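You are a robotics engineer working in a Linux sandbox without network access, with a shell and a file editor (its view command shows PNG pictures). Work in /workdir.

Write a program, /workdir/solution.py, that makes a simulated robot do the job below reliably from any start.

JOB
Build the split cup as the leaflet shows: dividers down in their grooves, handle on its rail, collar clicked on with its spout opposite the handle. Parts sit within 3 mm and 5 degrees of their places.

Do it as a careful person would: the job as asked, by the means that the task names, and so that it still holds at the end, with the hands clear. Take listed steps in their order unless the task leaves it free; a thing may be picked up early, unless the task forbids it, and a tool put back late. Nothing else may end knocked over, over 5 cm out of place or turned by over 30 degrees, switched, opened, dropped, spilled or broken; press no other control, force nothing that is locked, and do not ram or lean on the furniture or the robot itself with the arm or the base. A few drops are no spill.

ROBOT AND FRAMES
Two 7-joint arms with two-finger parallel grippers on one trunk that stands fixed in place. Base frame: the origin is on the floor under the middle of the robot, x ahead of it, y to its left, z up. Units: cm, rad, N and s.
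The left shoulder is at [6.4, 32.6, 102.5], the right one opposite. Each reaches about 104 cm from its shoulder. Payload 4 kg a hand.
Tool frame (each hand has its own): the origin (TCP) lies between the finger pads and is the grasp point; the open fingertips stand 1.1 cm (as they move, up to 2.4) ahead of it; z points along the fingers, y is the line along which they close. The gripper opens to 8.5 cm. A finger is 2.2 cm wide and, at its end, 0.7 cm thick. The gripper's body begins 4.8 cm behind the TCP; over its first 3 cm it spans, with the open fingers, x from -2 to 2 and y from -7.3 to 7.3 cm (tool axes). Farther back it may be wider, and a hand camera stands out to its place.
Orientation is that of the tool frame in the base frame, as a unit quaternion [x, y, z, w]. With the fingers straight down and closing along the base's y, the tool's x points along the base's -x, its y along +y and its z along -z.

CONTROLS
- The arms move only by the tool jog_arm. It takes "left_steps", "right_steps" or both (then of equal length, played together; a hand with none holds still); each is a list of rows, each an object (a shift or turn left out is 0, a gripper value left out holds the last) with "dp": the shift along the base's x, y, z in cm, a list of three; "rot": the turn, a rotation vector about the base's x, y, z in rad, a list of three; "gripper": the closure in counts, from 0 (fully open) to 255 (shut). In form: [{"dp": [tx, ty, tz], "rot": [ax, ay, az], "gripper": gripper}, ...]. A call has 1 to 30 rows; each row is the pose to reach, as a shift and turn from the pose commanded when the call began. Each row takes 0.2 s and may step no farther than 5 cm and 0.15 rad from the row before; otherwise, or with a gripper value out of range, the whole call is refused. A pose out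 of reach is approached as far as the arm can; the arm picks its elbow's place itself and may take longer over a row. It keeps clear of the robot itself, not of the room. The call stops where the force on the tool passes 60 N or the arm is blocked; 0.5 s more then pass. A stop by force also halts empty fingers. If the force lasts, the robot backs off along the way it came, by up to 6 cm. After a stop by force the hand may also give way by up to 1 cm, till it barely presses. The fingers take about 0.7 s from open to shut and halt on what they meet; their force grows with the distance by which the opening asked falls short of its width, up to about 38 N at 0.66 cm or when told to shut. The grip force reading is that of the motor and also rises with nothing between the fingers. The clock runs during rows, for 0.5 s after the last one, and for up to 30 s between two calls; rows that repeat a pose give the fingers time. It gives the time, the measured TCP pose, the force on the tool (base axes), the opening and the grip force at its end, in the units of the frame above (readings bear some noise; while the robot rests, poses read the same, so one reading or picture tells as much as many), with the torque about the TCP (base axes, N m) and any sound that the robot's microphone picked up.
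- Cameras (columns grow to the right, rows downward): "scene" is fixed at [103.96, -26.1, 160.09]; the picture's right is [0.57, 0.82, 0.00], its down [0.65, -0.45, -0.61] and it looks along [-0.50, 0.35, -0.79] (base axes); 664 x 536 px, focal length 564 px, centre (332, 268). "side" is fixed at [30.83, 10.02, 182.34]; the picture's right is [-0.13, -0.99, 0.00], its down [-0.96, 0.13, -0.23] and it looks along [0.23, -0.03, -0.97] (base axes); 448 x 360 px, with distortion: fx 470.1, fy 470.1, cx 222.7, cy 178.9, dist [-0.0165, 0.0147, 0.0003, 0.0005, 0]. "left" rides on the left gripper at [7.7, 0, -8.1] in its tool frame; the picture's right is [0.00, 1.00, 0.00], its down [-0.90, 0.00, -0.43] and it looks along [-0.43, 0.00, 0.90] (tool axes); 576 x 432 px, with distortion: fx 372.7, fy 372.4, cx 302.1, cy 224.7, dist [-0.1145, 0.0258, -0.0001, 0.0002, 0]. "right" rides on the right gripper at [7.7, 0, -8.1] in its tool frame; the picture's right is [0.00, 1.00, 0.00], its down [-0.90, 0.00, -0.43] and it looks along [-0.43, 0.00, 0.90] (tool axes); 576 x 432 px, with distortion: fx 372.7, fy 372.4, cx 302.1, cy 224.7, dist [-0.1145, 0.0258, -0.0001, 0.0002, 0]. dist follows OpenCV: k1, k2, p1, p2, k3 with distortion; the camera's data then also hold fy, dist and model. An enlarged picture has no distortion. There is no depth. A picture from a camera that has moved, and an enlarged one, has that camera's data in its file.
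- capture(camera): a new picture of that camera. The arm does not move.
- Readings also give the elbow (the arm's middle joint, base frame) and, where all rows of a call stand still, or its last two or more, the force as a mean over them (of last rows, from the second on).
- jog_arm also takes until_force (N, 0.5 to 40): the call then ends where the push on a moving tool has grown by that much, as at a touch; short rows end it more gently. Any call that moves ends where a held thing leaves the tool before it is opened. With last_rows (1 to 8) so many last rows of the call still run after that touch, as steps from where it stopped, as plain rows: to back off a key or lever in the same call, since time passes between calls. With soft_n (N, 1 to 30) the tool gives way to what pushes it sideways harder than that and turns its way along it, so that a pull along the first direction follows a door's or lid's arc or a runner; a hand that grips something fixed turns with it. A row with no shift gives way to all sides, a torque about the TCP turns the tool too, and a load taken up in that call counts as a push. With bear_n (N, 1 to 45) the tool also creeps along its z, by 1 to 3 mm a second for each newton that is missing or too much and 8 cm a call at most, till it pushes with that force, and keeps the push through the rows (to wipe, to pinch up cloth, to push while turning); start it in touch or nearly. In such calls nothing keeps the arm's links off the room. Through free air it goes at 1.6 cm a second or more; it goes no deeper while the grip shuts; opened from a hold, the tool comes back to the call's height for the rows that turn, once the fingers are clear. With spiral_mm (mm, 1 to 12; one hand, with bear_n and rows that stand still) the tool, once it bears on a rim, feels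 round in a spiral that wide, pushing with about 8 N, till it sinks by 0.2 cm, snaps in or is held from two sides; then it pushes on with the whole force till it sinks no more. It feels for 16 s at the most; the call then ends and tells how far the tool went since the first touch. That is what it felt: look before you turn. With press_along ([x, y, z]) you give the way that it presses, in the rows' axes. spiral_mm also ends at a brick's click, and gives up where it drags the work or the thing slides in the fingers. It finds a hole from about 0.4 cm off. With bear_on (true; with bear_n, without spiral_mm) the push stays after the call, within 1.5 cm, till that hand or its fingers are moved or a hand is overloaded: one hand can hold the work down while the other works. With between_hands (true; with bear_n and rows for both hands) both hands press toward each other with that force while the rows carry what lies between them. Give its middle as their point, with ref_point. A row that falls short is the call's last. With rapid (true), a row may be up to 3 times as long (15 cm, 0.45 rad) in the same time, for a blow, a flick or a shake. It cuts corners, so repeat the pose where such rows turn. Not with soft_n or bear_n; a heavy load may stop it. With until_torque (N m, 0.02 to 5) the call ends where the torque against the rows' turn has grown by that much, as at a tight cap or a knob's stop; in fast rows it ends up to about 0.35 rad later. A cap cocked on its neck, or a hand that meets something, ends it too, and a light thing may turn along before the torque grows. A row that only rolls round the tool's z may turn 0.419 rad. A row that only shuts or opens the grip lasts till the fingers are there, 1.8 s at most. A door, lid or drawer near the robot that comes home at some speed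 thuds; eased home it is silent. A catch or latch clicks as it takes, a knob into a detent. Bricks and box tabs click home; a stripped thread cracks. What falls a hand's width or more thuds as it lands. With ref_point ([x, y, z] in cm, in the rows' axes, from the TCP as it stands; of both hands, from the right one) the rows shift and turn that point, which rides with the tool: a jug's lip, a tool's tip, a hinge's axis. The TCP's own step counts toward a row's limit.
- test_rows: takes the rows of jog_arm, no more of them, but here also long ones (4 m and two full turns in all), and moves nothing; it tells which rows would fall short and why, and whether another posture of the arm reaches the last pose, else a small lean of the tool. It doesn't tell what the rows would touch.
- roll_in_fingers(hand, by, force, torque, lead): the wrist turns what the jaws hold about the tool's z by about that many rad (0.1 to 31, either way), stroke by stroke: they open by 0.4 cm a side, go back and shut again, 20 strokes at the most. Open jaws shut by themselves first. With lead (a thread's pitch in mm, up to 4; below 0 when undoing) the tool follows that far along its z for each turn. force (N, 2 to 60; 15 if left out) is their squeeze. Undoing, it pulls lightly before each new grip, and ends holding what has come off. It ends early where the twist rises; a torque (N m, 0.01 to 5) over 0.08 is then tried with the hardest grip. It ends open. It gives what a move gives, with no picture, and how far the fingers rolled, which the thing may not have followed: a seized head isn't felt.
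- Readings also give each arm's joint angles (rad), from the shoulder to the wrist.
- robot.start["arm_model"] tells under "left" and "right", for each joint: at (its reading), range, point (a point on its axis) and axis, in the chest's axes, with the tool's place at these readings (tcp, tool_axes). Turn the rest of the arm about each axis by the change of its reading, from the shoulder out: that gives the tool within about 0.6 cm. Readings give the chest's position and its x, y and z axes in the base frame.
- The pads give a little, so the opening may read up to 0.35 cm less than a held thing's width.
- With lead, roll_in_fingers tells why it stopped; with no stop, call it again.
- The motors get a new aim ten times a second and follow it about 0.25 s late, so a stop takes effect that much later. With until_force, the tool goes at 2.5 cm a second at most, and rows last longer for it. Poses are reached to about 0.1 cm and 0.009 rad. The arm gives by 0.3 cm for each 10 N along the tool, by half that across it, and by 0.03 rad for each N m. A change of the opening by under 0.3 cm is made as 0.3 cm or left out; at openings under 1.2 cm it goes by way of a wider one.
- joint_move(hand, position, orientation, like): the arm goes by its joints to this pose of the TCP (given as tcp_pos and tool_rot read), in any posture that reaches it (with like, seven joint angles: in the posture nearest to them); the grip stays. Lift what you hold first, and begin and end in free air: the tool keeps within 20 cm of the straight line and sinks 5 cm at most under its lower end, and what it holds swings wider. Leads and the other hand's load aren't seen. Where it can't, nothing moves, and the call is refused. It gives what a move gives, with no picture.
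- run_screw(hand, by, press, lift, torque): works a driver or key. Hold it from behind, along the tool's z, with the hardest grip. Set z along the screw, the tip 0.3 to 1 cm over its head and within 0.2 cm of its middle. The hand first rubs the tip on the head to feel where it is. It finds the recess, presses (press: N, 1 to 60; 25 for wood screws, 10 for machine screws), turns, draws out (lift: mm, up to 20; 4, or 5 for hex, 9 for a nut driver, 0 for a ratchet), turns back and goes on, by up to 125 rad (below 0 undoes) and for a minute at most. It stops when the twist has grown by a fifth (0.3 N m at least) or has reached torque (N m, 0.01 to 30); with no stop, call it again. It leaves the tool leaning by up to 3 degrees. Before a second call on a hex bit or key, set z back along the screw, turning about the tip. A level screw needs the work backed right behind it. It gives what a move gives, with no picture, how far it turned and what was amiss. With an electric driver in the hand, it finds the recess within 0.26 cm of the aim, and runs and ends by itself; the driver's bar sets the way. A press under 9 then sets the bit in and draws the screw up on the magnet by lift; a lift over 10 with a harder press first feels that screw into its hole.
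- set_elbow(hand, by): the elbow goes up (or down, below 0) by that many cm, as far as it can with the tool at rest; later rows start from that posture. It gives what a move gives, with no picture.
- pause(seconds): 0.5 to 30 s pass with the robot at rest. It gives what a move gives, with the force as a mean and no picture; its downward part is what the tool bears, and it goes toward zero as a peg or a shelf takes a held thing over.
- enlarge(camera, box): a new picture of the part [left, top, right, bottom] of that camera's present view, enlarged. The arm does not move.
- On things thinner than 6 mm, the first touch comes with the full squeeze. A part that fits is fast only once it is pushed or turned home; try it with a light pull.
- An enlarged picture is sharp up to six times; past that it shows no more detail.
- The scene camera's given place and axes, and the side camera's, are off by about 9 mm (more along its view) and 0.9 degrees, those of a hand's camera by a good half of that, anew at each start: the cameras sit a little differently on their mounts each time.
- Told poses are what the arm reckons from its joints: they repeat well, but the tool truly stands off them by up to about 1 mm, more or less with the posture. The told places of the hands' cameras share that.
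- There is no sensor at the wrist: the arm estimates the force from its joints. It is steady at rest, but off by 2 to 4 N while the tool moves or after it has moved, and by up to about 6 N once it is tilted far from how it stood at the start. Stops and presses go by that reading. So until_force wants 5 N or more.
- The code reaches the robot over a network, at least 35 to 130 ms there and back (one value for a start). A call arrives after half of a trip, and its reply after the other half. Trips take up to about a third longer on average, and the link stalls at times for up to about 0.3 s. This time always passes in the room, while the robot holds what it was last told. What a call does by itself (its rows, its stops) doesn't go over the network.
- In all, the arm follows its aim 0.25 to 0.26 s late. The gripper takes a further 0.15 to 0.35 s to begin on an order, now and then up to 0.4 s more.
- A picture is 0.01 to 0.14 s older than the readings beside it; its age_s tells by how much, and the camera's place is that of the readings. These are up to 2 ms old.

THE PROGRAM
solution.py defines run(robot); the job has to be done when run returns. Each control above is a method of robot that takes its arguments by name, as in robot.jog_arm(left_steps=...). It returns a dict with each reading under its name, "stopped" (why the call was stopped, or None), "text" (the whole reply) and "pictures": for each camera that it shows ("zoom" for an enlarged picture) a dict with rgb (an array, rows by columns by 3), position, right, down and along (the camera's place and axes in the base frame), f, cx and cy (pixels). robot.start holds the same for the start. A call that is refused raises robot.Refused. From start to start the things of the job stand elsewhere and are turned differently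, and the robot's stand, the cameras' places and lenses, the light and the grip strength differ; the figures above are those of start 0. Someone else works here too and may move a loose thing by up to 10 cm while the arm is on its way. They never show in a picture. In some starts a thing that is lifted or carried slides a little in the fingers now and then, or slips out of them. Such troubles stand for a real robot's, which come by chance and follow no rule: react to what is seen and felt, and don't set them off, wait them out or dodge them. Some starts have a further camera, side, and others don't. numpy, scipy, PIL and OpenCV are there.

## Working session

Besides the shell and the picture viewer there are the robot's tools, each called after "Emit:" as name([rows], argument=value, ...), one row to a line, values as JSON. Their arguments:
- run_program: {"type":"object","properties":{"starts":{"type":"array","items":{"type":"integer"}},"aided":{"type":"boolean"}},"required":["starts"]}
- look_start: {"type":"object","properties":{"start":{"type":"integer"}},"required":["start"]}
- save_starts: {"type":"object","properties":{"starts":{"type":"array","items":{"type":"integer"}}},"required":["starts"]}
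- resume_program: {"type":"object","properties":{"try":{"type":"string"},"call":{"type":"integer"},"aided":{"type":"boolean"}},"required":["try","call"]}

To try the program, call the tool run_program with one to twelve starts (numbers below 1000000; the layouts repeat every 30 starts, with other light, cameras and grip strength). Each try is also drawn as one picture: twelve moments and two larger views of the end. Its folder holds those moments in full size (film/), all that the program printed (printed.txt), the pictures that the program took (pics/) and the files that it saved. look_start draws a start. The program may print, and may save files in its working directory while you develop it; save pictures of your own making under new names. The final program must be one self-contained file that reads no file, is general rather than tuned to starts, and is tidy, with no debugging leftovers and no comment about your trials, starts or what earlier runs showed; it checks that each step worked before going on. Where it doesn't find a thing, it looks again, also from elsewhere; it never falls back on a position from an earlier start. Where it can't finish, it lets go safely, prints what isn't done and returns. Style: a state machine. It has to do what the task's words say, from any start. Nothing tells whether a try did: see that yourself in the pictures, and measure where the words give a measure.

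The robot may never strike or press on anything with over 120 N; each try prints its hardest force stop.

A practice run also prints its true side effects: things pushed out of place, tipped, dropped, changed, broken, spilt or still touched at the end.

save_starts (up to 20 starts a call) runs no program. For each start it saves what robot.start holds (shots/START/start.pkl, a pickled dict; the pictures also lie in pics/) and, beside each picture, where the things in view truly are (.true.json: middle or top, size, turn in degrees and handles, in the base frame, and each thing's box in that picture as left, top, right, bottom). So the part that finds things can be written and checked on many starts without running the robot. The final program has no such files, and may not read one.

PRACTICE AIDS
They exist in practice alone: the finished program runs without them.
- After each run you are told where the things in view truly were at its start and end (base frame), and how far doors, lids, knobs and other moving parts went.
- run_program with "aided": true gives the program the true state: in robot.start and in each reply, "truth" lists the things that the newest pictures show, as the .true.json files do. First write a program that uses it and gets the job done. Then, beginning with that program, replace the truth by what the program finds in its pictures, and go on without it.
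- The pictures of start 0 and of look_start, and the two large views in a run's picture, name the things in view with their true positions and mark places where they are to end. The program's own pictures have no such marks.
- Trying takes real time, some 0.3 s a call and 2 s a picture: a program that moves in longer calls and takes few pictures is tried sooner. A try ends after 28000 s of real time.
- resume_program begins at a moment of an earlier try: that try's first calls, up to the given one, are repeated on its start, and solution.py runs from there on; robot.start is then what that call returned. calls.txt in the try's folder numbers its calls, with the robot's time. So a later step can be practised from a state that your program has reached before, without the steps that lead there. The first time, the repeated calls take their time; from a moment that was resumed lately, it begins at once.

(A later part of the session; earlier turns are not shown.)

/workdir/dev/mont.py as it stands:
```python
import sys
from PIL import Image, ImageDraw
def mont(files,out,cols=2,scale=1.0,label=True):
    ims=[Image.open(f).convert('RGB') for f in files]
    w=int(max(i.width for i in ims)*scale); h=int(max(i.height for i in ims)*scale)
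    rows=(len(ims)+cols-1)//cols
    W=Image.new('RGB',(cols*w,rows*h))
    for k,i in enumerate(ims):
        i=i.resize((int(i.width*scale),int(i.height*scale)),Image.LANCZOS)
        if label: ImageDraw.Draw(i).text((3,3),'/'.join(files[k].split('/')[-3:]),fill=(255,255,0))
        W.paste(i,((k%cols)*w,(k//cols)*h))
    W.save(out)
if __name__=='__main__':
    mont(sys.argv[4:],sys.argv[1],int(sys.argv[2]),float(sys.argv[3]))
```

View /tmp/m.png

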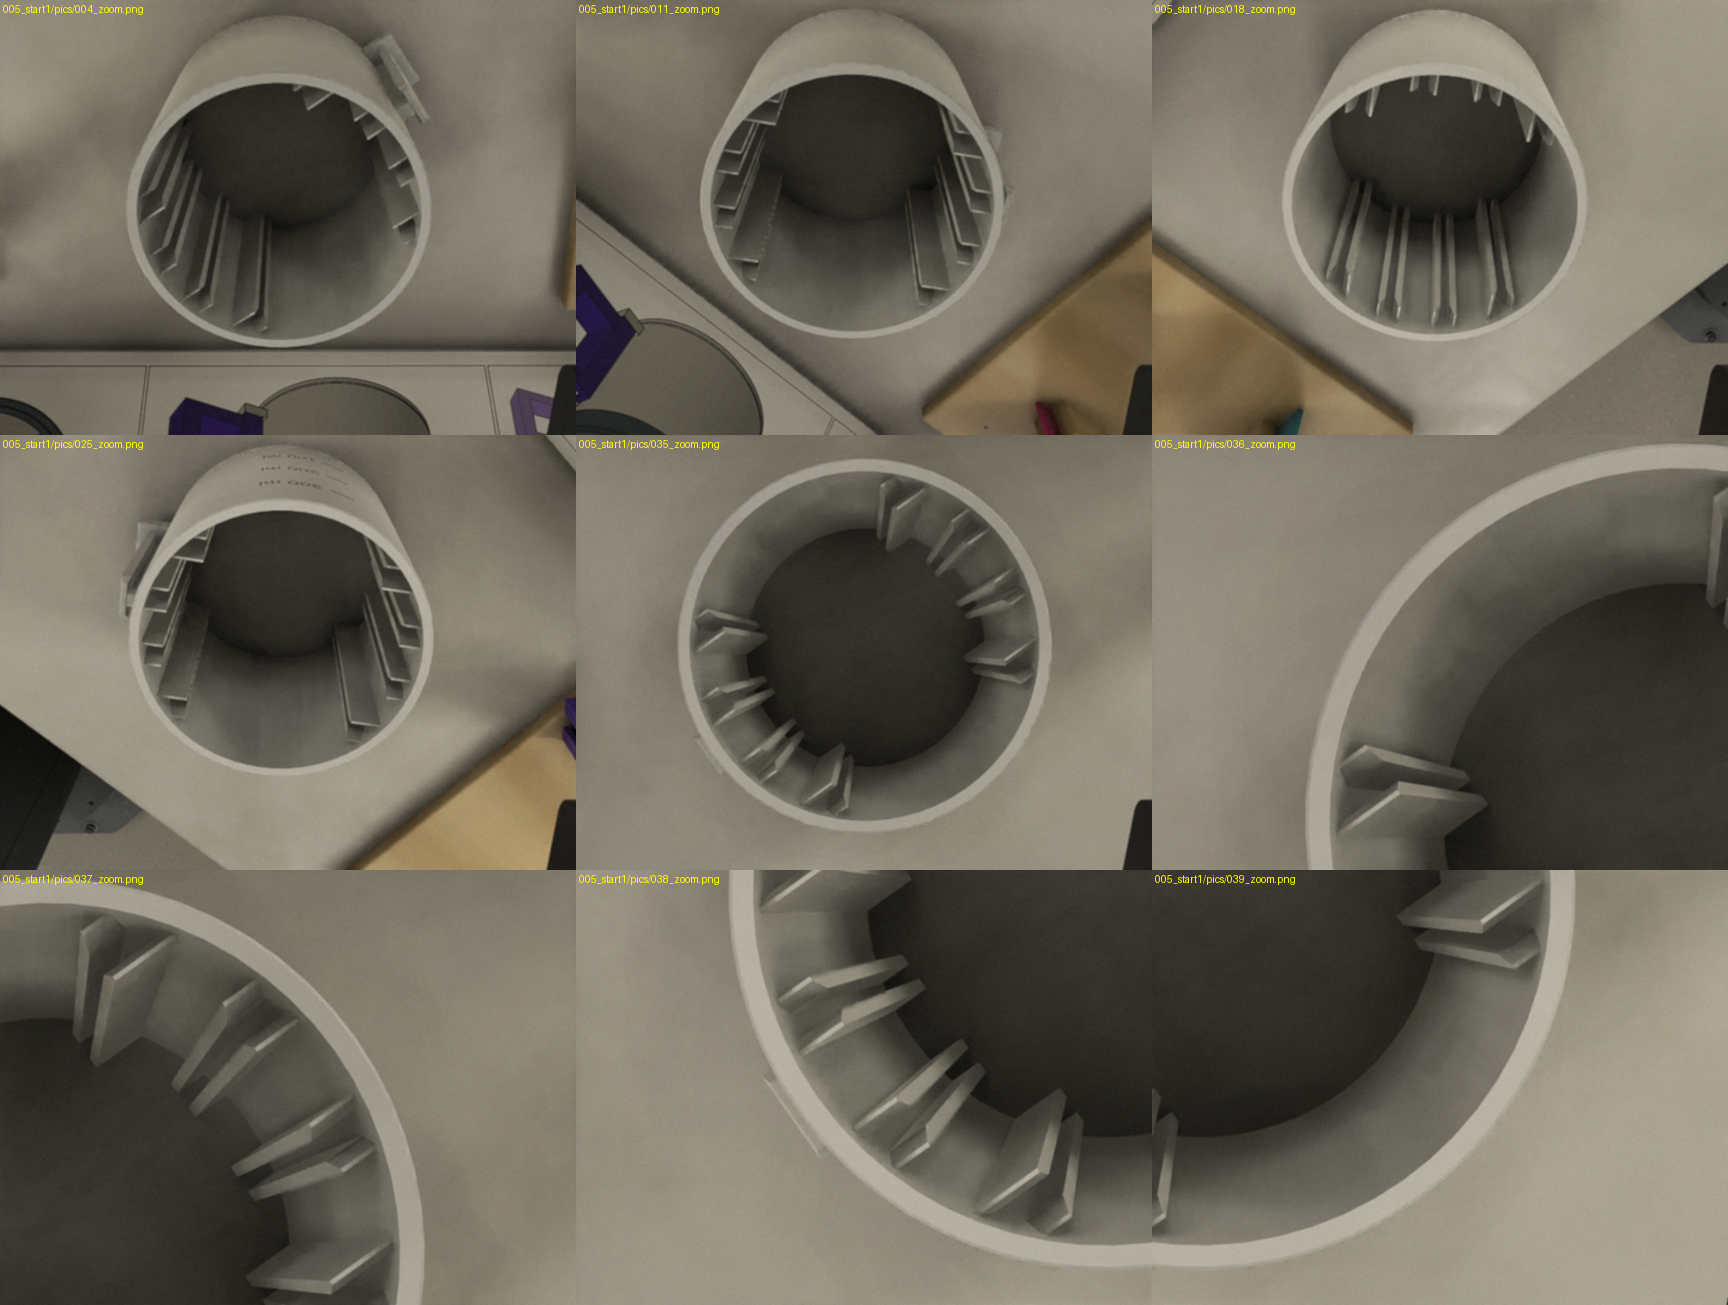

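```bash
cd /workdir; cat > dev/lay.py <<'E'
import json,glob,pickle,numpy as np
def layout(s):
    th={}
    for f in glob.glob(f'/workdir/shots/{s}/pics/*.true.json'):
        for t in json.load(open(f))['things']:
            if 'size' in t: th[(t['name'],tuple(t['centre']))]=t
    return list(th.values())
def start(s): return pickle.load(open(f'/workdir/shots/{s}/start.pkl','rb'))
E
cat > /tmp/t.py <<'E'
import sys; sys.path.insert(0,'/workdir/dev')
from lay import *
m=start(0)['arm_model']
for h in m:
    P=np.array(m[h]['point']); print(h,np.linalg.norm(P[3]-P[1]),np.linalg.norm(P[5]-P[3]),np.linalg.norm(np.array(m[h]['tcp'])-P[5]))
S={'L':np.array([6,33,102.5]),'R':np.array([6,-33,102.5])}
def d(h,c,z): return np.linalg.norm(np.array([c[0],c[1],z+31])-S[h])
names=set()
for s in range(30):
    L=layout(s); o=[]
    names|={t['name'] for t in L}
    dv=[d('L',t['centre'],90.5) for t in L if t['name'].endswith('divider')]
    g=lambda n:[t for t in L if t['name']==n][0]
    c=g('white split cup');h=g('purple cup handle');k=g('grey spout collar')
    print(s,'div',np.round(sorted(dv)),'cup',c['centre'][:2],'L %.0f R %.0f'%(d('L',c['centre'],96),d('R',c['centre'],90)),'| han',h['centre'][:2],'L %.0f R %.0f'%(d('L',h['centre'],83),d('R',h['centre'],83)),'| col',k['centre'][:2],'L %.0f R %.0f'%(d('L',k['centre'],82),d('R',k['centre'],82)))
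print(names)
E
python3 /tmp/t.py
```

```text
left 42.08281834668396 31.440004770992005 30.950029079146276
right 42.07675130045094 31.44383405375369 30.950001615508846
0 div [55. 55. 63. 63.] cup [65.1, 11.1] L 68 R 76 | han [55.7, -16.7] L 71 R 54 | col [67.2, -19.9] L 82 R 63
1 div [54. 55. 62. 63.] cup [62.2, 8.4] L 66 R 72 | han [67.8, -6.9] L 74 R 68 | col [63.2, -25.9] L 83 R 59
2 div [59. 60. 68. 68.] cup [71.4, 17.1] L 72 R 84 | han [58.2, 4.8] L 60 R 65 | col [69.5, -14.0] L 80 R 67
3 div [59. 61. 67. 69.] cup [68.0, -4.8] L 77 R 71 | han [61.6, -19.1] L 77 R 58 | col [70.2, -37.2] L 96 R 65
4 div [54. 55. 62. 63.] cup [64.5, 11.3] L 67 R 76 | han [60.0, -4.7] L 67 R 62 | col [64.0, -19.5] L 79 R 60
5 div [64. 66. 72. 74.] cup [75.0, 18.4] L 75 R 88 | han [74.3, 3.9] L 75 R 78 | col [74.9, -17.7] L 86 R 71
6 div [56. 56. 64. 64.] cup [64.5, 13.9] L 66 R 77 | han [60.1, 0.1] L 64 R 64 | col [63.5, -12.7] L 74 R 62
7 div [59. 62. 67. 70.] cup [67.2, 0.0] L 74 R 72 | han [72.6, -30.8] L 93 R 68 | col [64.1, -30.2] L 86 R 59
8 div [59. 59. 67. 67.] cup [68.2, 10.7] L 70 R 78 | han [65.9, -5.1] L 72 R 67 | col [67.1, -26.6] L 86 R 62
9 div [56. 58. 64. 66.] cup [63.0, -3.9] L 72 R 67 | han [56.1, -17.4] L 72 R 54 | col [60.2, -33.4] L 86 R 55
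10 div [51. 53. 58. 61.] cup [60.5, -5.6] L 71 R 64 | han [48.0, -26.2] L 73 R 44 | col [60.8, -38.3] L 91 R 56
11 div [58. 59. 67. 67.] cup [66.0, 9.1] L 69 R 76 | han [62.4, -7.6] L 70 R 63 | col [67.8, -23.4] L 84 R 63
12 div [59. 61. 67. 69.] cup [68.8, -1.3] L 76 R 73 | han [69.9, -43.1] L 100 R 66 | col [69.9, -28.8] L 90 R 65
13 div [59. 60. 67. 68.] cup [69.6, -0.1] L 76 R 74 | han [58.9, -8.6] L 68 R 59 | col [63.0, -26.1] L 83 R 58
14 div [50. 51. 58. 58.] cup [59.3, 9.0] L 63 R 70 | han [60.4, -13.6] L 73 R 59 | col [50.8, -25.7] L 75 R 47
15 div [54. 57. 62. 64.] cup [63.7, 15.8] L 65 R 78 | han [53.8, 4.1] L 57 R 62 | col [59.3, -13.9] L 72 R 58
16 div [55. 55. 63. 63.] cup [62.4, 3.2] L 68 R 70 | han [66.7, -12.5] L 77 R 65 | col [58.9, -33.1] L 85 R 54
17 div [60. 60. 68. 68.] cup [68.9, 8.4] L 72 R 78 | han [63.2, -13.6] L 75 R 61 | col [60.5, -24.1] L 80 R 56
18 div [50. 54. 58. 61.] cup [56.4, -3.3] L 67 R 61 | han [49.2, -28.9] L 76 R 45 | col [64.9, -31.3] L 88 R 60
19 div [54. 56. 62. 64.] cup [62.8, 3.4] L 69 R 70 | han [69.3, -4.6] L 75 R 70 | col [65.4, -32.2] L 89 R 60
20 div [54. 55. 62. 62.] cup [60.9, 8.4] L 65 R 71 | han [53.9, -6.7] L 63 R 56 | col [55.9, -25.8] L 78 R 51
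21 div [65. 66. 73. 74.] cup [71.2, 4.9] L 75 R 78 | han [64.4, -7.2] L 72 R 65 | col [72.6, -24.0] L 88 R 68
22 div [60. 61. 68. 69.] cup [67.8, 17.1] L 68 R 82 | han [72.1, 2.0] L 74 R 76 | col [59.3, -4.7] L 66 R 61
23 div [55. 55. 63. 63.] cup [63.3, 13.2] L 65 R 76 | han [53.0, -2.7] L 60 R 57 | col [60.2, -14.1] L 73 R 58
24 div [50. 52. 57. 60.] cup [57.1, 4.3] L 64 R 66 | han [64.5, -14.1] L 76 R 63 | col [50.0, -12.0] L 64 R 50
25 div [55. 55. 63. 63.] cup [64.1, 16.3] L 65 R 78 | han [57.5, 2.2] L 61 R 63 | col [55.3, -16.4] L 71 R 53
26 div [59. 61. 67. 69.] cup [69.6, 4.4] L 74 R 76 | han [69.7, -11.3] L 78 R 68 | col [61.0, -22.5] L 79 R 57
27 div [49. 50. 57. 58.] cup [60.9, 16.9] L 62 R 76 | han [56.5, -1.3] L 62 R 61 | col [60.1, -15.1] L 73 R 58
28 div [60. 60. 68. 68.] cup [67.0, 15.9] L 68 R 80 | han [71.1, 3.1] L 73 R 75 | col [67.8, -17.8] L 81 R 65
29 div [63. 65. 72. 73.] cup [72.1, 4.0] L 76 R 78 | han [63.2, -20.5] L 79 R 60 | col [71.9, -33.0] L 94 R 67
{'narrow pink divider', 'split cup leaflet', 'wide teal divider', 'divider stand', 'white split cup', 'cup parts board', 'purple cup handle', 'grey spout collar'}
```

Emit:
look_start(start=5)

```text
t: 0.0
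left_tcp_pos: [31.81, 72.67, 104.73]
left_tool_rot: [-0.001, 1.0, 0.001, -0.001]
left_wrist_force: [0.0, 0.0, 0.0]
left_wrist_torque: [0.0, 0.0, 0.0]
left_finger_gap: 8.52
left_gripper_force: 0.1
left_joint angles: [-0.836, 0.4, 0.244, 1.358, -0.093, 1.395, -2.065]
left_elbow: [16.59, 45.58, 141.19]
right_tcp_pos: [45.23, -8.14, 110.34]
right_tool_rot: [0.0, 1.0, 0.0, -0.001]
right_wrist_force: [0.0, 0.0, 0.0]
right_wrist_torque: [0.0, 0.0, 0.0]
right_finger_gap: 8.52
right_gripper_force: 0.1
right_joint angles: [0.353, 0.387, -0.337, 1.213, 0.124, 1.562, 2.475]
right_elbow: [21.01, -28.09, 141.49]
chest position: [-0.01, -0.0, 102.49]
chest axes: [[1.0, 0.0, 0.0], [0.0, 1.0, 0.0], [0.0, 0.0, 1.0]]
pictures: runs/006_start5/pics/000_scene.png, runs/006_start5/pics/000_right.png, runs/006_start5/pics/000_left.png, runs/006_start5/pics/000_side.png
```

```bash
cd /workdir; python3 dev/mont.py /tmp/m.png 3 1.0 runs/006_start5/pics/000_scene.png runs/006_start5/pics/000_side.png runs/006_start5/pics/000_right.png shots/12/pics/000_side.png shots/22/pics/000_side.png shots/8/pics/000_side.png; python3 - <<'E'
import sys; sys.path.insert(0,'/workdir/dev')
from lay import *
for s in range(30):
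    d=start(s); print(s,np.round(d['left_joint angles'],1),np.round(d['right_joint angles'],1), np.round(d['pictures']['side']['position']), d['left_tool_rot'], d['right_tool_rot'])
E
```

```text
0 [ 2.3 -0.6  1.5  1.5  0.6  1.7  2.4] [ 0.4  0.4 -0.3  1.2  0.1  1.6  2.5] [ 31.  10. 182.] [0.0, 1.0, 0.0, 0.001] [0.0, 1.0, 0.0, 0.0]
1 [-0.5  0.6 -1.   1.4  0.5  1.4  2.7] [ 0.   0.3 -0.6  1.4  0.2  1.5  2.5] [ 31.  -0. 182.] [0.0, 1.0, 0.0, 0.001] [0.0, 1.0, 0.0, 0.0]
2 [ 0.6  0.4  1.2  1.4 -0.4  1.6 -2.5] [-0.1  0.4  0.7  1.2 -0.3  1.6 -2.4] [ 26. -16. 190.] [-0.001, 1.0, 0.0, -0.001] [0.0, 1.0, -0.001, 0.0]
3 [-0.2  0.4 -0.7  1.4  0.3  1.4  2.6] [-0.7  0.6 -1.4  1.5  0.6  1.5  2.5] [ 19. -24. 215.] [0.0, 1.0, 0.0, 0.0] [0.001, 1.0, 0.0, 0.001]
4 [ 0.9  0.2  1.1  1.5 -0.2  1.6 -2.9] [ 0.   0.4 -0.7  1.4  0.2  1.5  2.4] [ 61.   2. 183.] [0.0, 1.0, 0.0, 0.001] [-0.001, 1.0, 0.0, 0.0]
5 [-0.8  0.4  0.2  1.4 -0.1  1.4 -2.1] [ 0.4  0.4 -0.3  1.2  0.1  1.6  2.5] [ 35.  12. 194.] [-0.001, 1.0, 0.001, -0.001] [0.0, 1.0, 0.0, -0.001]
6 [ 1.   0.3  1.4  1.5 -0.3  1.5 -2.8] [-0.1  0.4  0.6  1.4 -0.3  1.4 -2.4] [ 22. -60. 171.] [0.001, 1.0, 0.0, 0.001] [0.0, 1.0, 0.0, 0.0]
7 [-0.7  0.1  0.1  1.6 -0.   1.4 -2.4] [-0.3  0.2 -0.7  1.5  0.1  1.5  2.7] [ 22.  31. 186.] [0.0, 1.0, 0.0, 0.0] [0.0, 1.0, 0.0, 0.0]
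8 [ 2.3 -0.5  1.3  1.6  0.5  1.7  2.2] [-0.3  0.4  0.6  1.3 -0.2  1.5 -2.3] [ 78. -10. 191.] [-0.001, 1.0, 0.0, 0.001] [0.001, 1.0, -0.001, 0.0]
9 [ 0.1  0.3 -0.6  1.3  0.2  1.6  2.5] [-0.6  0.6 -1.3  1.6  0.6  1.4  2.5] [ 33.  -4. 177.] [0.0, 1.0, 0.0, 0.0] [0.0, 1.0, 0.001, 0.0]
10 [ 0.1  0.3 -0.6  1.3  0.2  1.5  2.5] [-0.2  0.3 -0.9  1.5  0.2  1.4  2.5] [ 14.  -6. 178.] [0.0, 1.0, 0.0, 0.0] [0.001, 1.0, 0.0, 0.0]
11 [ 2.3 -0.6  1.3  1.6  0.6  1.7  2.2] [ 0.2  0.3 -0.5  1.2  0.1  1.6  2.5] [ 17.  35. 210.] [0.0, 1.0, 0.0, 0.001] [0.0, 1.0, 0.0, 0.0]
12 [-0.7  0.1  0.   1.6 -0.   1.4 -2.4] [ 0.   0.3 -0.6  1.4  0.2  1.5  2.6] [ 31.  -0. 195.] [0.0, 1.0, 0.0, 0.0] [0.0, 1.0, 0.0, 0.0]
13 [-0.7  0.7 -1.5  1.4  0.7  1.6  2.4] [-0.3  0.3 -1.   1.6  0.3  1.4  2.5] [ 28.   5. 174.] [0.0, 1.0, 0.0, -0.001] [-0.002, 1.0, 0.0, -0.001]
14 [-1.   0.6 -1.6  1.6  0.6  1.6  2.5] [ 0.3  0.4 -0.4  1.3  0.1  1.5  2.5] [ 22.  15. 177.] [-0.001, 1.0, 0.0, 0.001] [0.001, 1.0, 0.0, 0.0]
15 [-0.8  0.4 -1.3  1.5  0.4  1.5  2.6] [ 0.4  0.4 -0.3  1.4  0.1  1.4  2.5] [ 41.  14. 181.] [0.0, 1.0, 0.0, 0.001] [0.001, 1.0, 0.0, 0.0]
16 [ 0.2  0.1 -0.2  1.5  0.   1.5  2.8] [ 0.   0.3 -0.6  1.4  0.2  1.5  2.5] [ 52. -12. 182.] [0.0, 1.0, 0.0, 0.0] [-0.001, 1.0, -0.001, 0.0]
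17 [ 2.2 -0.7  1.3  1.6  0.7  1.7  2.3] [ 0.   0.4 -0.7  1.4  0.2  1.4  2.4] [ 29.  14. 177.] [0.0, 1.0, -0.001, 0.001] [0.001, 1.0, 0.001, -0.001]
18 [-0.   0.3 -0.4  1.4  0.1  1.4  2.8] [-0.5  0.5 -1.1  1.5  0.5  1.4  2.5] [-24. 111. 187.] [0.0, 1.0, 0.0, 0.0] [0.001, 1.0, 0.0, 0.001]
19 [-0.8  0.1 -0.   1.6  0.   1.5 -2.3] [ 0.2  0.3 -0.4  1.3  0.1  1.6  2.5] [  7.  12. 223.] [0.0, 1.0, 0.0, 0.0] [0.0, 1.0, 0.0, 0.0]
20 [ 2.3 -0.7  1.5  1.6  0.7  1.6  2.3] [-0.1  0.3 -0.7  1.5  0.2  1.4  2.5] [  7. 112. 132.] [0.0, 1.0, 0.0, 0.001] [0.0, 1.0, 0.0, 0.0]
21 [-0.8  0.1  0.   1.6 -0.   1.4 -2.3] [ 0.2  0.3 -0.4  1.3  0.1  1.5  2.5] [ 10.  19. 220.] [0.001, 1.0, 0.0, 0.0] [0.0, 1.0, 0.0, 0.0]
22 [ 0.2  0.3  0.6  1.6 -0.2  1.3 -2.7] [ 0.7  0.3 -0.   1.4  0.   1.5  2.4] [ 69.  25. 174.] [0.0, 1.0, 0.0, -0.001] [-0.002, 1.0, 0.001, 0.001]
23 [-0.8  0.4 -1.2  1.4  0.4  1.6  2.7] [ 0.2  0.4 -0.5  1.4  0.2  1.4  2.4] [ 31.  11. 176.] [0.0, 1.0, 0.0, 0.001] [0.0, 1.0, 0.0, 0.0]
24 [ 1.   0.4  1.4  1.5 -0.4  1.5 -2.8] [ 0.2  0.4 -0.5  1.5  0.2  1.3  2.5] [ 19.   2. 170.] [0.001, 1.0, 0.0, 0.0] [0.0, 1.0, 0.0, 0.0]
25 [-0.9  0.4 -1.4  1.5  0.4  1.6  2.7] [ 0.3  0.4 -0.4  1.3  0.1  1.5  2.5] [ 31.  11. 179.] [0.0, 1.0, 0.0, 0.001] [0.0, 1.0, 0.0, -0.001]
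26 [ 2.2 -0.4  1.4  1.5  0.4  1.7  2.4] [-0.   0.4 -0.7  1.5  0.2  1.4  2.5] [  2.  82. 219.] [0.0, 1.0, -0.001, 0.001] [0.001, 1.0, 0.0, -0.001]
27 [ 2.2 -0.7  1.5  1.6  0.7  1.6  2.3] [ 0.3  0.4 -0.4  1.4  0.2  1.4  2.5] [ 25.  16. 180.] [0.0, 1.0, -0.001, 0.0] [0.0, 1.0, 0.0, 0.0]
28 [-0.9  0.6 -1.5  1.6  0.6  1.5  2.5] [ 0.3  0.4 -0.4  1.2  0.1  1.6  2.5] [ 28.   5. 178.] [0.0, 1.0, 0.0, 0.001] [0.0, 1.0, 0.0, 0.0]
29 [-0.9  0.1 -0.1  1.6  0.   1.5 -2.3] [-0.1  0.3 -0.7  1.3  0.2  1.6  2.5] [ 27.   8. 193.] [0.0, 1.0, -0.001, 0.0] [0.0, 1.0, -0.001, 0.0]
```

View /tmp/m.png

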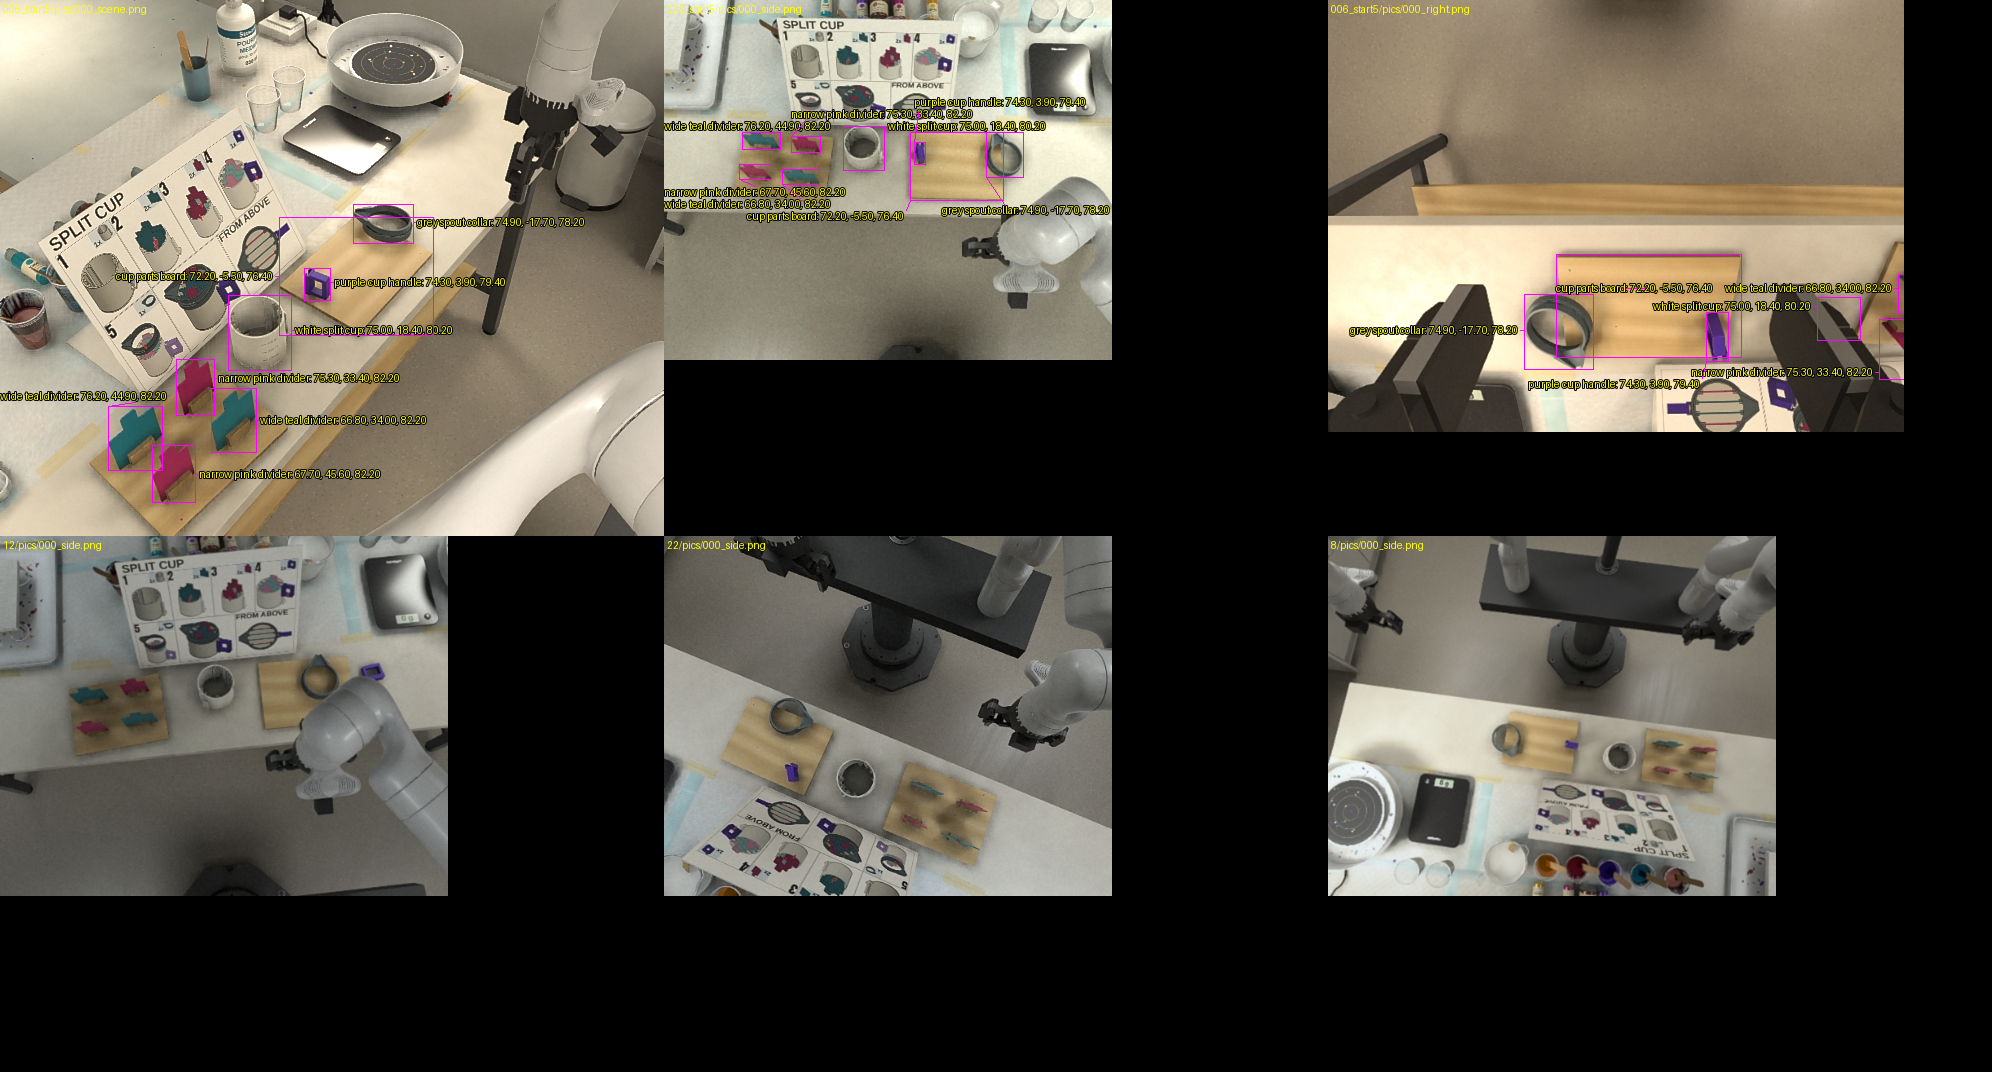

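```bash
cd /workdir; cat > dev/base.py <<'E'
import numpy as np, cv2, math, time, pickle
from scipy.spatial.transform import Rotation as Rot
D=math.radians
SH={'left':np.array([6.,33,102.5]),'right':np.array([6.,-33,102.5])}
def rv(v): return Rot.from_rotvec(v).as_matrix()
def lg(R): return Rot.from_matrix(R).as_rotvec()
def unit(v): return v/np.linalg.norm(v)
def down(yaw, pitch=0.0):
    R0=np.diag([-1.,1,-1])
    return Rot.from_euler('z',yaw).as_matrix()@Rot.from_euler('y',-pitch).as_matrix()@R0
def roll_angle(h,p,R,elbow=None):
    w=p-31*R[:,2]; d=w-SH[h]; L=min(np.linalg.norm(d),73.4); u=unit(d)
    side=np.array([0,0,1.]) if elbow is None else elbow-SH[h]
    side=unit(side-u*(side@u)); a=(42.08**2-31.44**2+L*L)/(2*L)
    e=SH[h]+u*a+side*math.sqrt(max(42.08**2-a*a,0)); f=unit(w-e)
    fl=R.T@f
    return math.atan2(fl[1],fl[0]), math.acos(fl[2]), np.linalg.norm(d)
class Arms:
    def __init__(s,robot):
        s.r=robot; s.last=robot.start; s.log=[]
    def pose(s,h):
        return np.array(s.last[h+'_tcp_pos'],float),Rot.from_quat(s.last[h+'_tool_rot']).as_matrix()
    def home(s,h,p=None):
        sg=1 if h=='left' else -1
        p=p or [42,22*sg,108]
        s.last=s.r.joint_move(hand=h,position=p,orientation=[0,1,0,0],like=[0.2*sg,0.3,-0.2,1.4,0.1,1.45,2.6])
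        print('home',h,s.last[h+'_joint angles'],s.last['t'],s.last[h+'_tcp_pos'])
    def go(s,h,p=None,R=None,g=None,step=4.0,rstep=0.14,verbose=True,**kw):
        p0,R0=s.pose(h); p=p0 if p is None else np.array(p,float); R=R0 if R is None else R
        ax=np.cross(R0[:,2],R[:,2]); sw=ax/max(np.linalg.norm(ax),1e-9)*math.atan2(np.linalg.norm(ax),R0[:,2]@R[:,2])
        tw=lg((rv(sw)@R0).T@R)[2]
        q7=s.last[h+'_joint angles'][6]*(1 if h=='left' else -1)
        el=np.array(s.last[h+'_elbow'])
        a0=roll_angle(h,p0,R0,el)[0]; a1=roll_angle(h,p,rv(sw)@R0,el)[0]
        q1=q7-((a1-a0+math.pi)%(2*math.pi)-math.pi)+tw
        if abs(tw)>0.3 or abs(q1)>3.5:
            if q1>math.pi: tw-=2*math.pi; q1-=2*math.pi
            elif q1<-math.pi: tw+=2*math.pi; q1+=2*math.pi
        n=max(1,int(math.ceil(max(np.linalg.norm(p-p0)/step,math.hypot(tw,np.linalg.norm(sw))/rstep))))
        P=[p0+(p-p0)*i/n for i in range(n+1)]
        Q=[rv(sw*i/n)@R0@rv([0,0,tw*i/n]) for i in range(n+1)]
        for a in range(0,n,20):
            rows=[{'dp':(P[i]-P[a]).tolist(),'rot':lg(Q[i]@Q[a].T).tolist()} for i in range(a+1,min(n,a+20)+1)]
            if g is not None: rows[0]['gripper']=g
            s.last=s.r.jog_arm(**{h+'_steps':rows},**kw)
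            if s.last['stopped']: print('stopped',s.last['stopped']); break
        p1,R1=s.pose(h)
        e=lg(R1@R.T)
        if verbose: print(h,'go',p.round(2),'err',(p1-p).round(2),np.degrees(e).round(2),'q',s.last[h+'_joint angles'],'pred %.2f'%q1,'F',s.last[h+'_wrist_force'],'gap',s.last[h+'_finger_gap'],'t',s.last['t'])
        if np.linalg.norm(p1-p)>0.5 or np.linalg.norm(e)>0.03: print([l for l in s.last['text'].split('\n') if not l.startswith(('left_','right_','chest'))])
        return s.last
    def cam_at(s,h,target,dist,yaw,pitch,**kw):
        R=down(yaw,pitch)
        ax=R@np.array([-0.43,0,0.903]); cp=np.array(target)-ax*dist
        return s.go(h,cp-R@np.array([7.7,0,-8.1]),R,**kw)
    def shot(s,h,tag='',box=None,zoom=None,at=(302,225)):
        if zoom: box=[at[0]-288/zoom,at[1]-216/zoom,at[0]+288/zoom,at[1]+216/zoom]
        r=s.r.capture(camera=h) if box is None else s.r.enlarge(camera=h,box=box)
        pic=dict(list(r['pictures'].values())[0]); pic['hand']=h; pic['tag']=tag
        if h in SH: pic['tool']=s.pose(h); pic['q']=s.last[h+'_joint angles']; pic['gap']=s.last[h+'_finger_gap']
        pic['truth']=r.get('truth')
        s.log.append(pic); return r
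    def save(s): pickle.dump(s.log,open('log.pkl','wb'))
E
cat dev/base.py > solution.py; cat >> solution.py <<'E'
def run(robot):
    A=Arms(robot)
    try: main(robot,A)
    finally: A.save()
def main(robot,A):
    T={t['name']:t for t in robot.start['truth']}
    c=np.array(T['white split cup']['centre']); cy=D(T['white split cup']['yaw'])
    c=c-0.55*np.array([math.cos(cy),math.sin(cy),0]); c[2]=84.5
    A.home('right',[42,-33,108]); A.home('left',[42,33,108])
    r=robot.test_rows(left_steps=[{'dp':[10,0,0]},{'dp':[50,0,0]},{'dp':[0,0,0],'rot':[0,0,-2]}]); print(r)
    r=robot.test_rows(left_steps=[{'dp':[10,0,0]},{'dp':[0,0,0],'rot':[0,0,2]}]); print(r)
    for h,sg in(('left',1),('right',-1)):
        for p,y,pt in (([42,33,108],0,0),([44,15,108],0,15),([46,0,104],20,25),([50,30,102],-25,20),([52,10,104],60,0),([56,15,102],120,0),([60,20,100],180,-20),([60,18,100],240,0),([56,25,100],290,10),([50,20,95],0,10)):
            A.go(h,[p[0],p[1]*sg,p[2]],down(D(y*sg),D(pt))); A.shot(h,'cal')
        A.go(h,[42,33*sg,108],down(0))
    for y in (0,60,120,180,240,300):
        A.cam_at('left',c,20,D(y),0); A.shot('left','cupz',zoom=2)
    p=c+[-3,0,10]; R=down(D(90))
    A.go('left',p,R)
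    for k in range(4): A.go('left',p,R)
    for d in ([.05,0,0],[.1,0,0],[.1,.05,0],[.1,.1,0],[0,0,0],[0,0,0],[0,0,-1],[0,0,-2],[0,0,-5],[0,0,-5]): A.go('left',p+d,R)
    A.go('left',p,R,step=0.5)
    for k in range(3):
        A.last=robot.pause(seconds=1); print(A.last['left_tcp_pos'],A.last['left_tool_rot'],A.last['left_wrist_force'])
    for g in (0,100,200,220,230,240,255,0):
        A.go('left',p,R,g=g,verbose=False); A.last=robot.pause(seconds=1); print(g,A.last['left_finger_gap'],A.last['left_gripper_force'])
        if g in(100,255,0): A.shot('left','fing')
E
```

```text
(no output)
```

Emit:
run_program(starts=[0], aided=true)

```text
start 0: the program ran to its end; ended at 156 s after 104 calls; force stops 0; side effects: none; picture: runs/007_start0/film.png
truly, at the start (base frame, cm): white split cup middle [65.1, 11.1, 80.2], turned -109.0 degrees; narrow pink divider middle [57.2, 42.4, 82.2], turned -90.0 degrees; wide teal divider middle [57.1, 30.8, 82.2], turned -90.0 degrees; wide teal divider middle [65.7, 42.4, 82.2], turned -90.0 degrees; narrow pink divider middle [65.6, 30.8, 82.2], turned -90.0 degrees; purple cup handle middle [55.7, -16.7, 79.4], turned -80.0 degrees; grey spout collar middle [67.2, -19.9, 78.2], turned -25.0 degrees; divider stand middle [61.1, 36.6, 77.6], turned -90.0 degrees; cup parts board middle [59.7, -12.1, 76.4], turned -89.0 degrees
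truly, at the end (base frame, cm): white split cup middle [65.1, 11.1, 80.2], turned -109.0 degrees; narrow pink divider middle [57.2, 42.4, 82.2], turned -90.0 degrees; wide teal divider middle [57.1, 30.8, 82.2], turned -90.0 degrees; wide teal divider middle [65.7, 42.4, 82.2], turned -90.0 degrees; narrow pink divider middle [65.6, 30.8, 82.2], turned -90.0 degrees; purple cup handle middle [55.7, -16.7, 79.4], turned -80.0 degrees; grey spout collar middle [67.2, -19.9, 78.2], turned -25.0 degrees; split cup leaflet middle [82.5, 12.0, 89.5], turned -90.0 degrees; cup parts board middle [59.7, -12.1, 76.4], turned -89.0 degrees; divider stand middle [61.1, 36.6, 77.6], turned -90.0 degrees; berry stir stick middle [97.3, 8.1, 83.1], turned -171.0 degrees; violet stir stick middle [98.3, 17.4, 83.1], turned 161.0 degrees; violet paint cup middle [97.6, 15.6, 80.6], turned -90.0 degrees; berry paint cup middle [97.6, 6.1, 80.6], turned -90.0 degrees; gold stir stick middle [98.1, -1.1, 83.1], turned -173.0 degrees; teal paint cup middle [97.1, 25.4, 80.6], turned -90.0 degrees
truly, parts that move: kitchen scale tare button slides from 0 (shut) to 2 (open) mm: -0 at the start, -0 to -0 on the way, -0 at the end
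28 11.62 94.5 ] err [ 0.03  0.02 -0.04] [-0.24 -0.24  0.  ] q [0.269, 0.787, -0.202, 1.019, 0.143, 1.342, 1.126] pred 1.12 F [1.2, 1.4, -0.9] gap 8.52 t 117.8
left go [62.28 11.62 94.5 ] err [ 0.01 -0.01 -0.02] [ 0.49 -0.    0.16] q [0.278, 0.792, -0.197, 1.007, 0.15, 1.356, 1.119] pred 1.12 F [2.1, 2.3, -0.2] gap 8.52 t 118.6
left go [62.33 11.62 94.5 ] err [-0.05 -0.02  0.  ] [-0.32 -0.16  0.  ] q [0.269, 0.787, -0.204, 1.018, 0.145, 1.344, 1.124] pred 1.13 F [1.2, 2.2, 1.0] gap 8.52 t 119.3
left go [62.38 11.62 94.5 ] err [ 0.03  0.04 -0.01] [0.   0.32 0.16] q [0.272, 0.798, -0.201, 0.997, 0.145, 1.363, 1.126] pred 1.12 F [2.4, 0.9, 1.4] gap 8.52 t 120.1
left go [62.38 11.67 94.5 ] err [ 0.05 -0.08  0.07] [ 0.08 -0.24 -0.32] q [0.274, 0.791, -0.201, 1.009, 0.15, 1.351, 1.127] pred 1.12 F [2.4, 1.2, 1.0] gap 8.52 t 120.8
left go [62.38 11.72 94.5 ] err [-0.02  0.06 -0.01] [ 0.08 -0.24 -0.32] q [0.271, 0.789, -0.202, 1.014, 0.15, 1.347, 1.129] pred 1.13 F [1.5, 0.3, 0.3] gap 8.52 t 121.6
left go [62.28 11.62 94.5 ] err [-0.01 -0.01  0.01] [-0.24  0.08  0.16] q [0.269, 0.789, -0.204, 1.012, 0.141, 1.351, 1.122] pred 1.12 F [1.0, 1.1, -0.8] gap 8.52 t 122.3
left go [62.28 11.62 94.5 ] err [-0.04  0.01 -0.01] [0.41 0.24 0.16] q [0.278, 0.794, -0.199, 1.002, 0.148, 1.363, 1.117] pred 1.12 F [-0.1, 1.0, 1.4] gap 8.52 t 123.1
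left go [62.28 11.62 93.5 ] err [0.02 0.01 0.03] [-0.24  0.08  0.16] q [0.267, 0.798, -0.202, 1.03, 0.145, 1.326, 1.121] pred 1.13 F [0.6, 0.5, 0.8] gap 8.52 t 123.8
left go [62.28 11.62 92.5 ] err [ 0.02 -0.01 -0.02] [ 0.16 -0.16 -0.32] q [0.272, 0.805, -0.201, 1.052, 0.154, 1.297, 1.121] pred 1.12 F [0.1, -0.3, -0.9] gap 8.52 t 124.6
left go [62.28 11.62 89.5 ] err [-0.05 -0.04 -0.04] [-0.32  0.    0.16] q [0.265, 0.827, -0.201, 1.105, 0.152, 1.22, 1.112] pred 1.12 F [-1.0, 1.2, -1.1] gap 8.52 t 125.5
left go [62.28 11.62 89.5 ] err [0.02 0.04 0.04] [ 0.08 -0.24  0.16] q [0.271, 0.826, -0.197, 1.105, 0.157, 1.22, 1.108] pred 1.11 F [-0.3, 2.8, -0.9] gap 8.52 t 126.2
left go [62.28 11.62 94.5 ] err [-0.01  0.02 -0.02] [-0.08  0.41 -0.32] q [0.269, 0.796, -0.208, 1.002, 0.147, 1.361, 1.129] pred 1.11 F [1.0, 1.0, -0.4] gap 8.52 t 128.8
[62.29, 11.66, 94.48] [-0.705, 0.709, 0.001, -0.003] [1.1, 0.8, -0.3]
[62.3, 11.66, 94.48] [-0.705, 0.709, 0.001, -0.003] [1.0, 0.8, -0.4]
[62.29, 11.66, 94.48] [-0.705, 0.709, 0.001, -0.003] [0.9, 0.8, -0.3]
0 8.52 0.0
100 5.24 0.0
200 1.85 0.0
220 1.12 0.1
230 0.88 0.0
240 0.56 0.1
255 0.0 30.7
0 8.52 0.2
```

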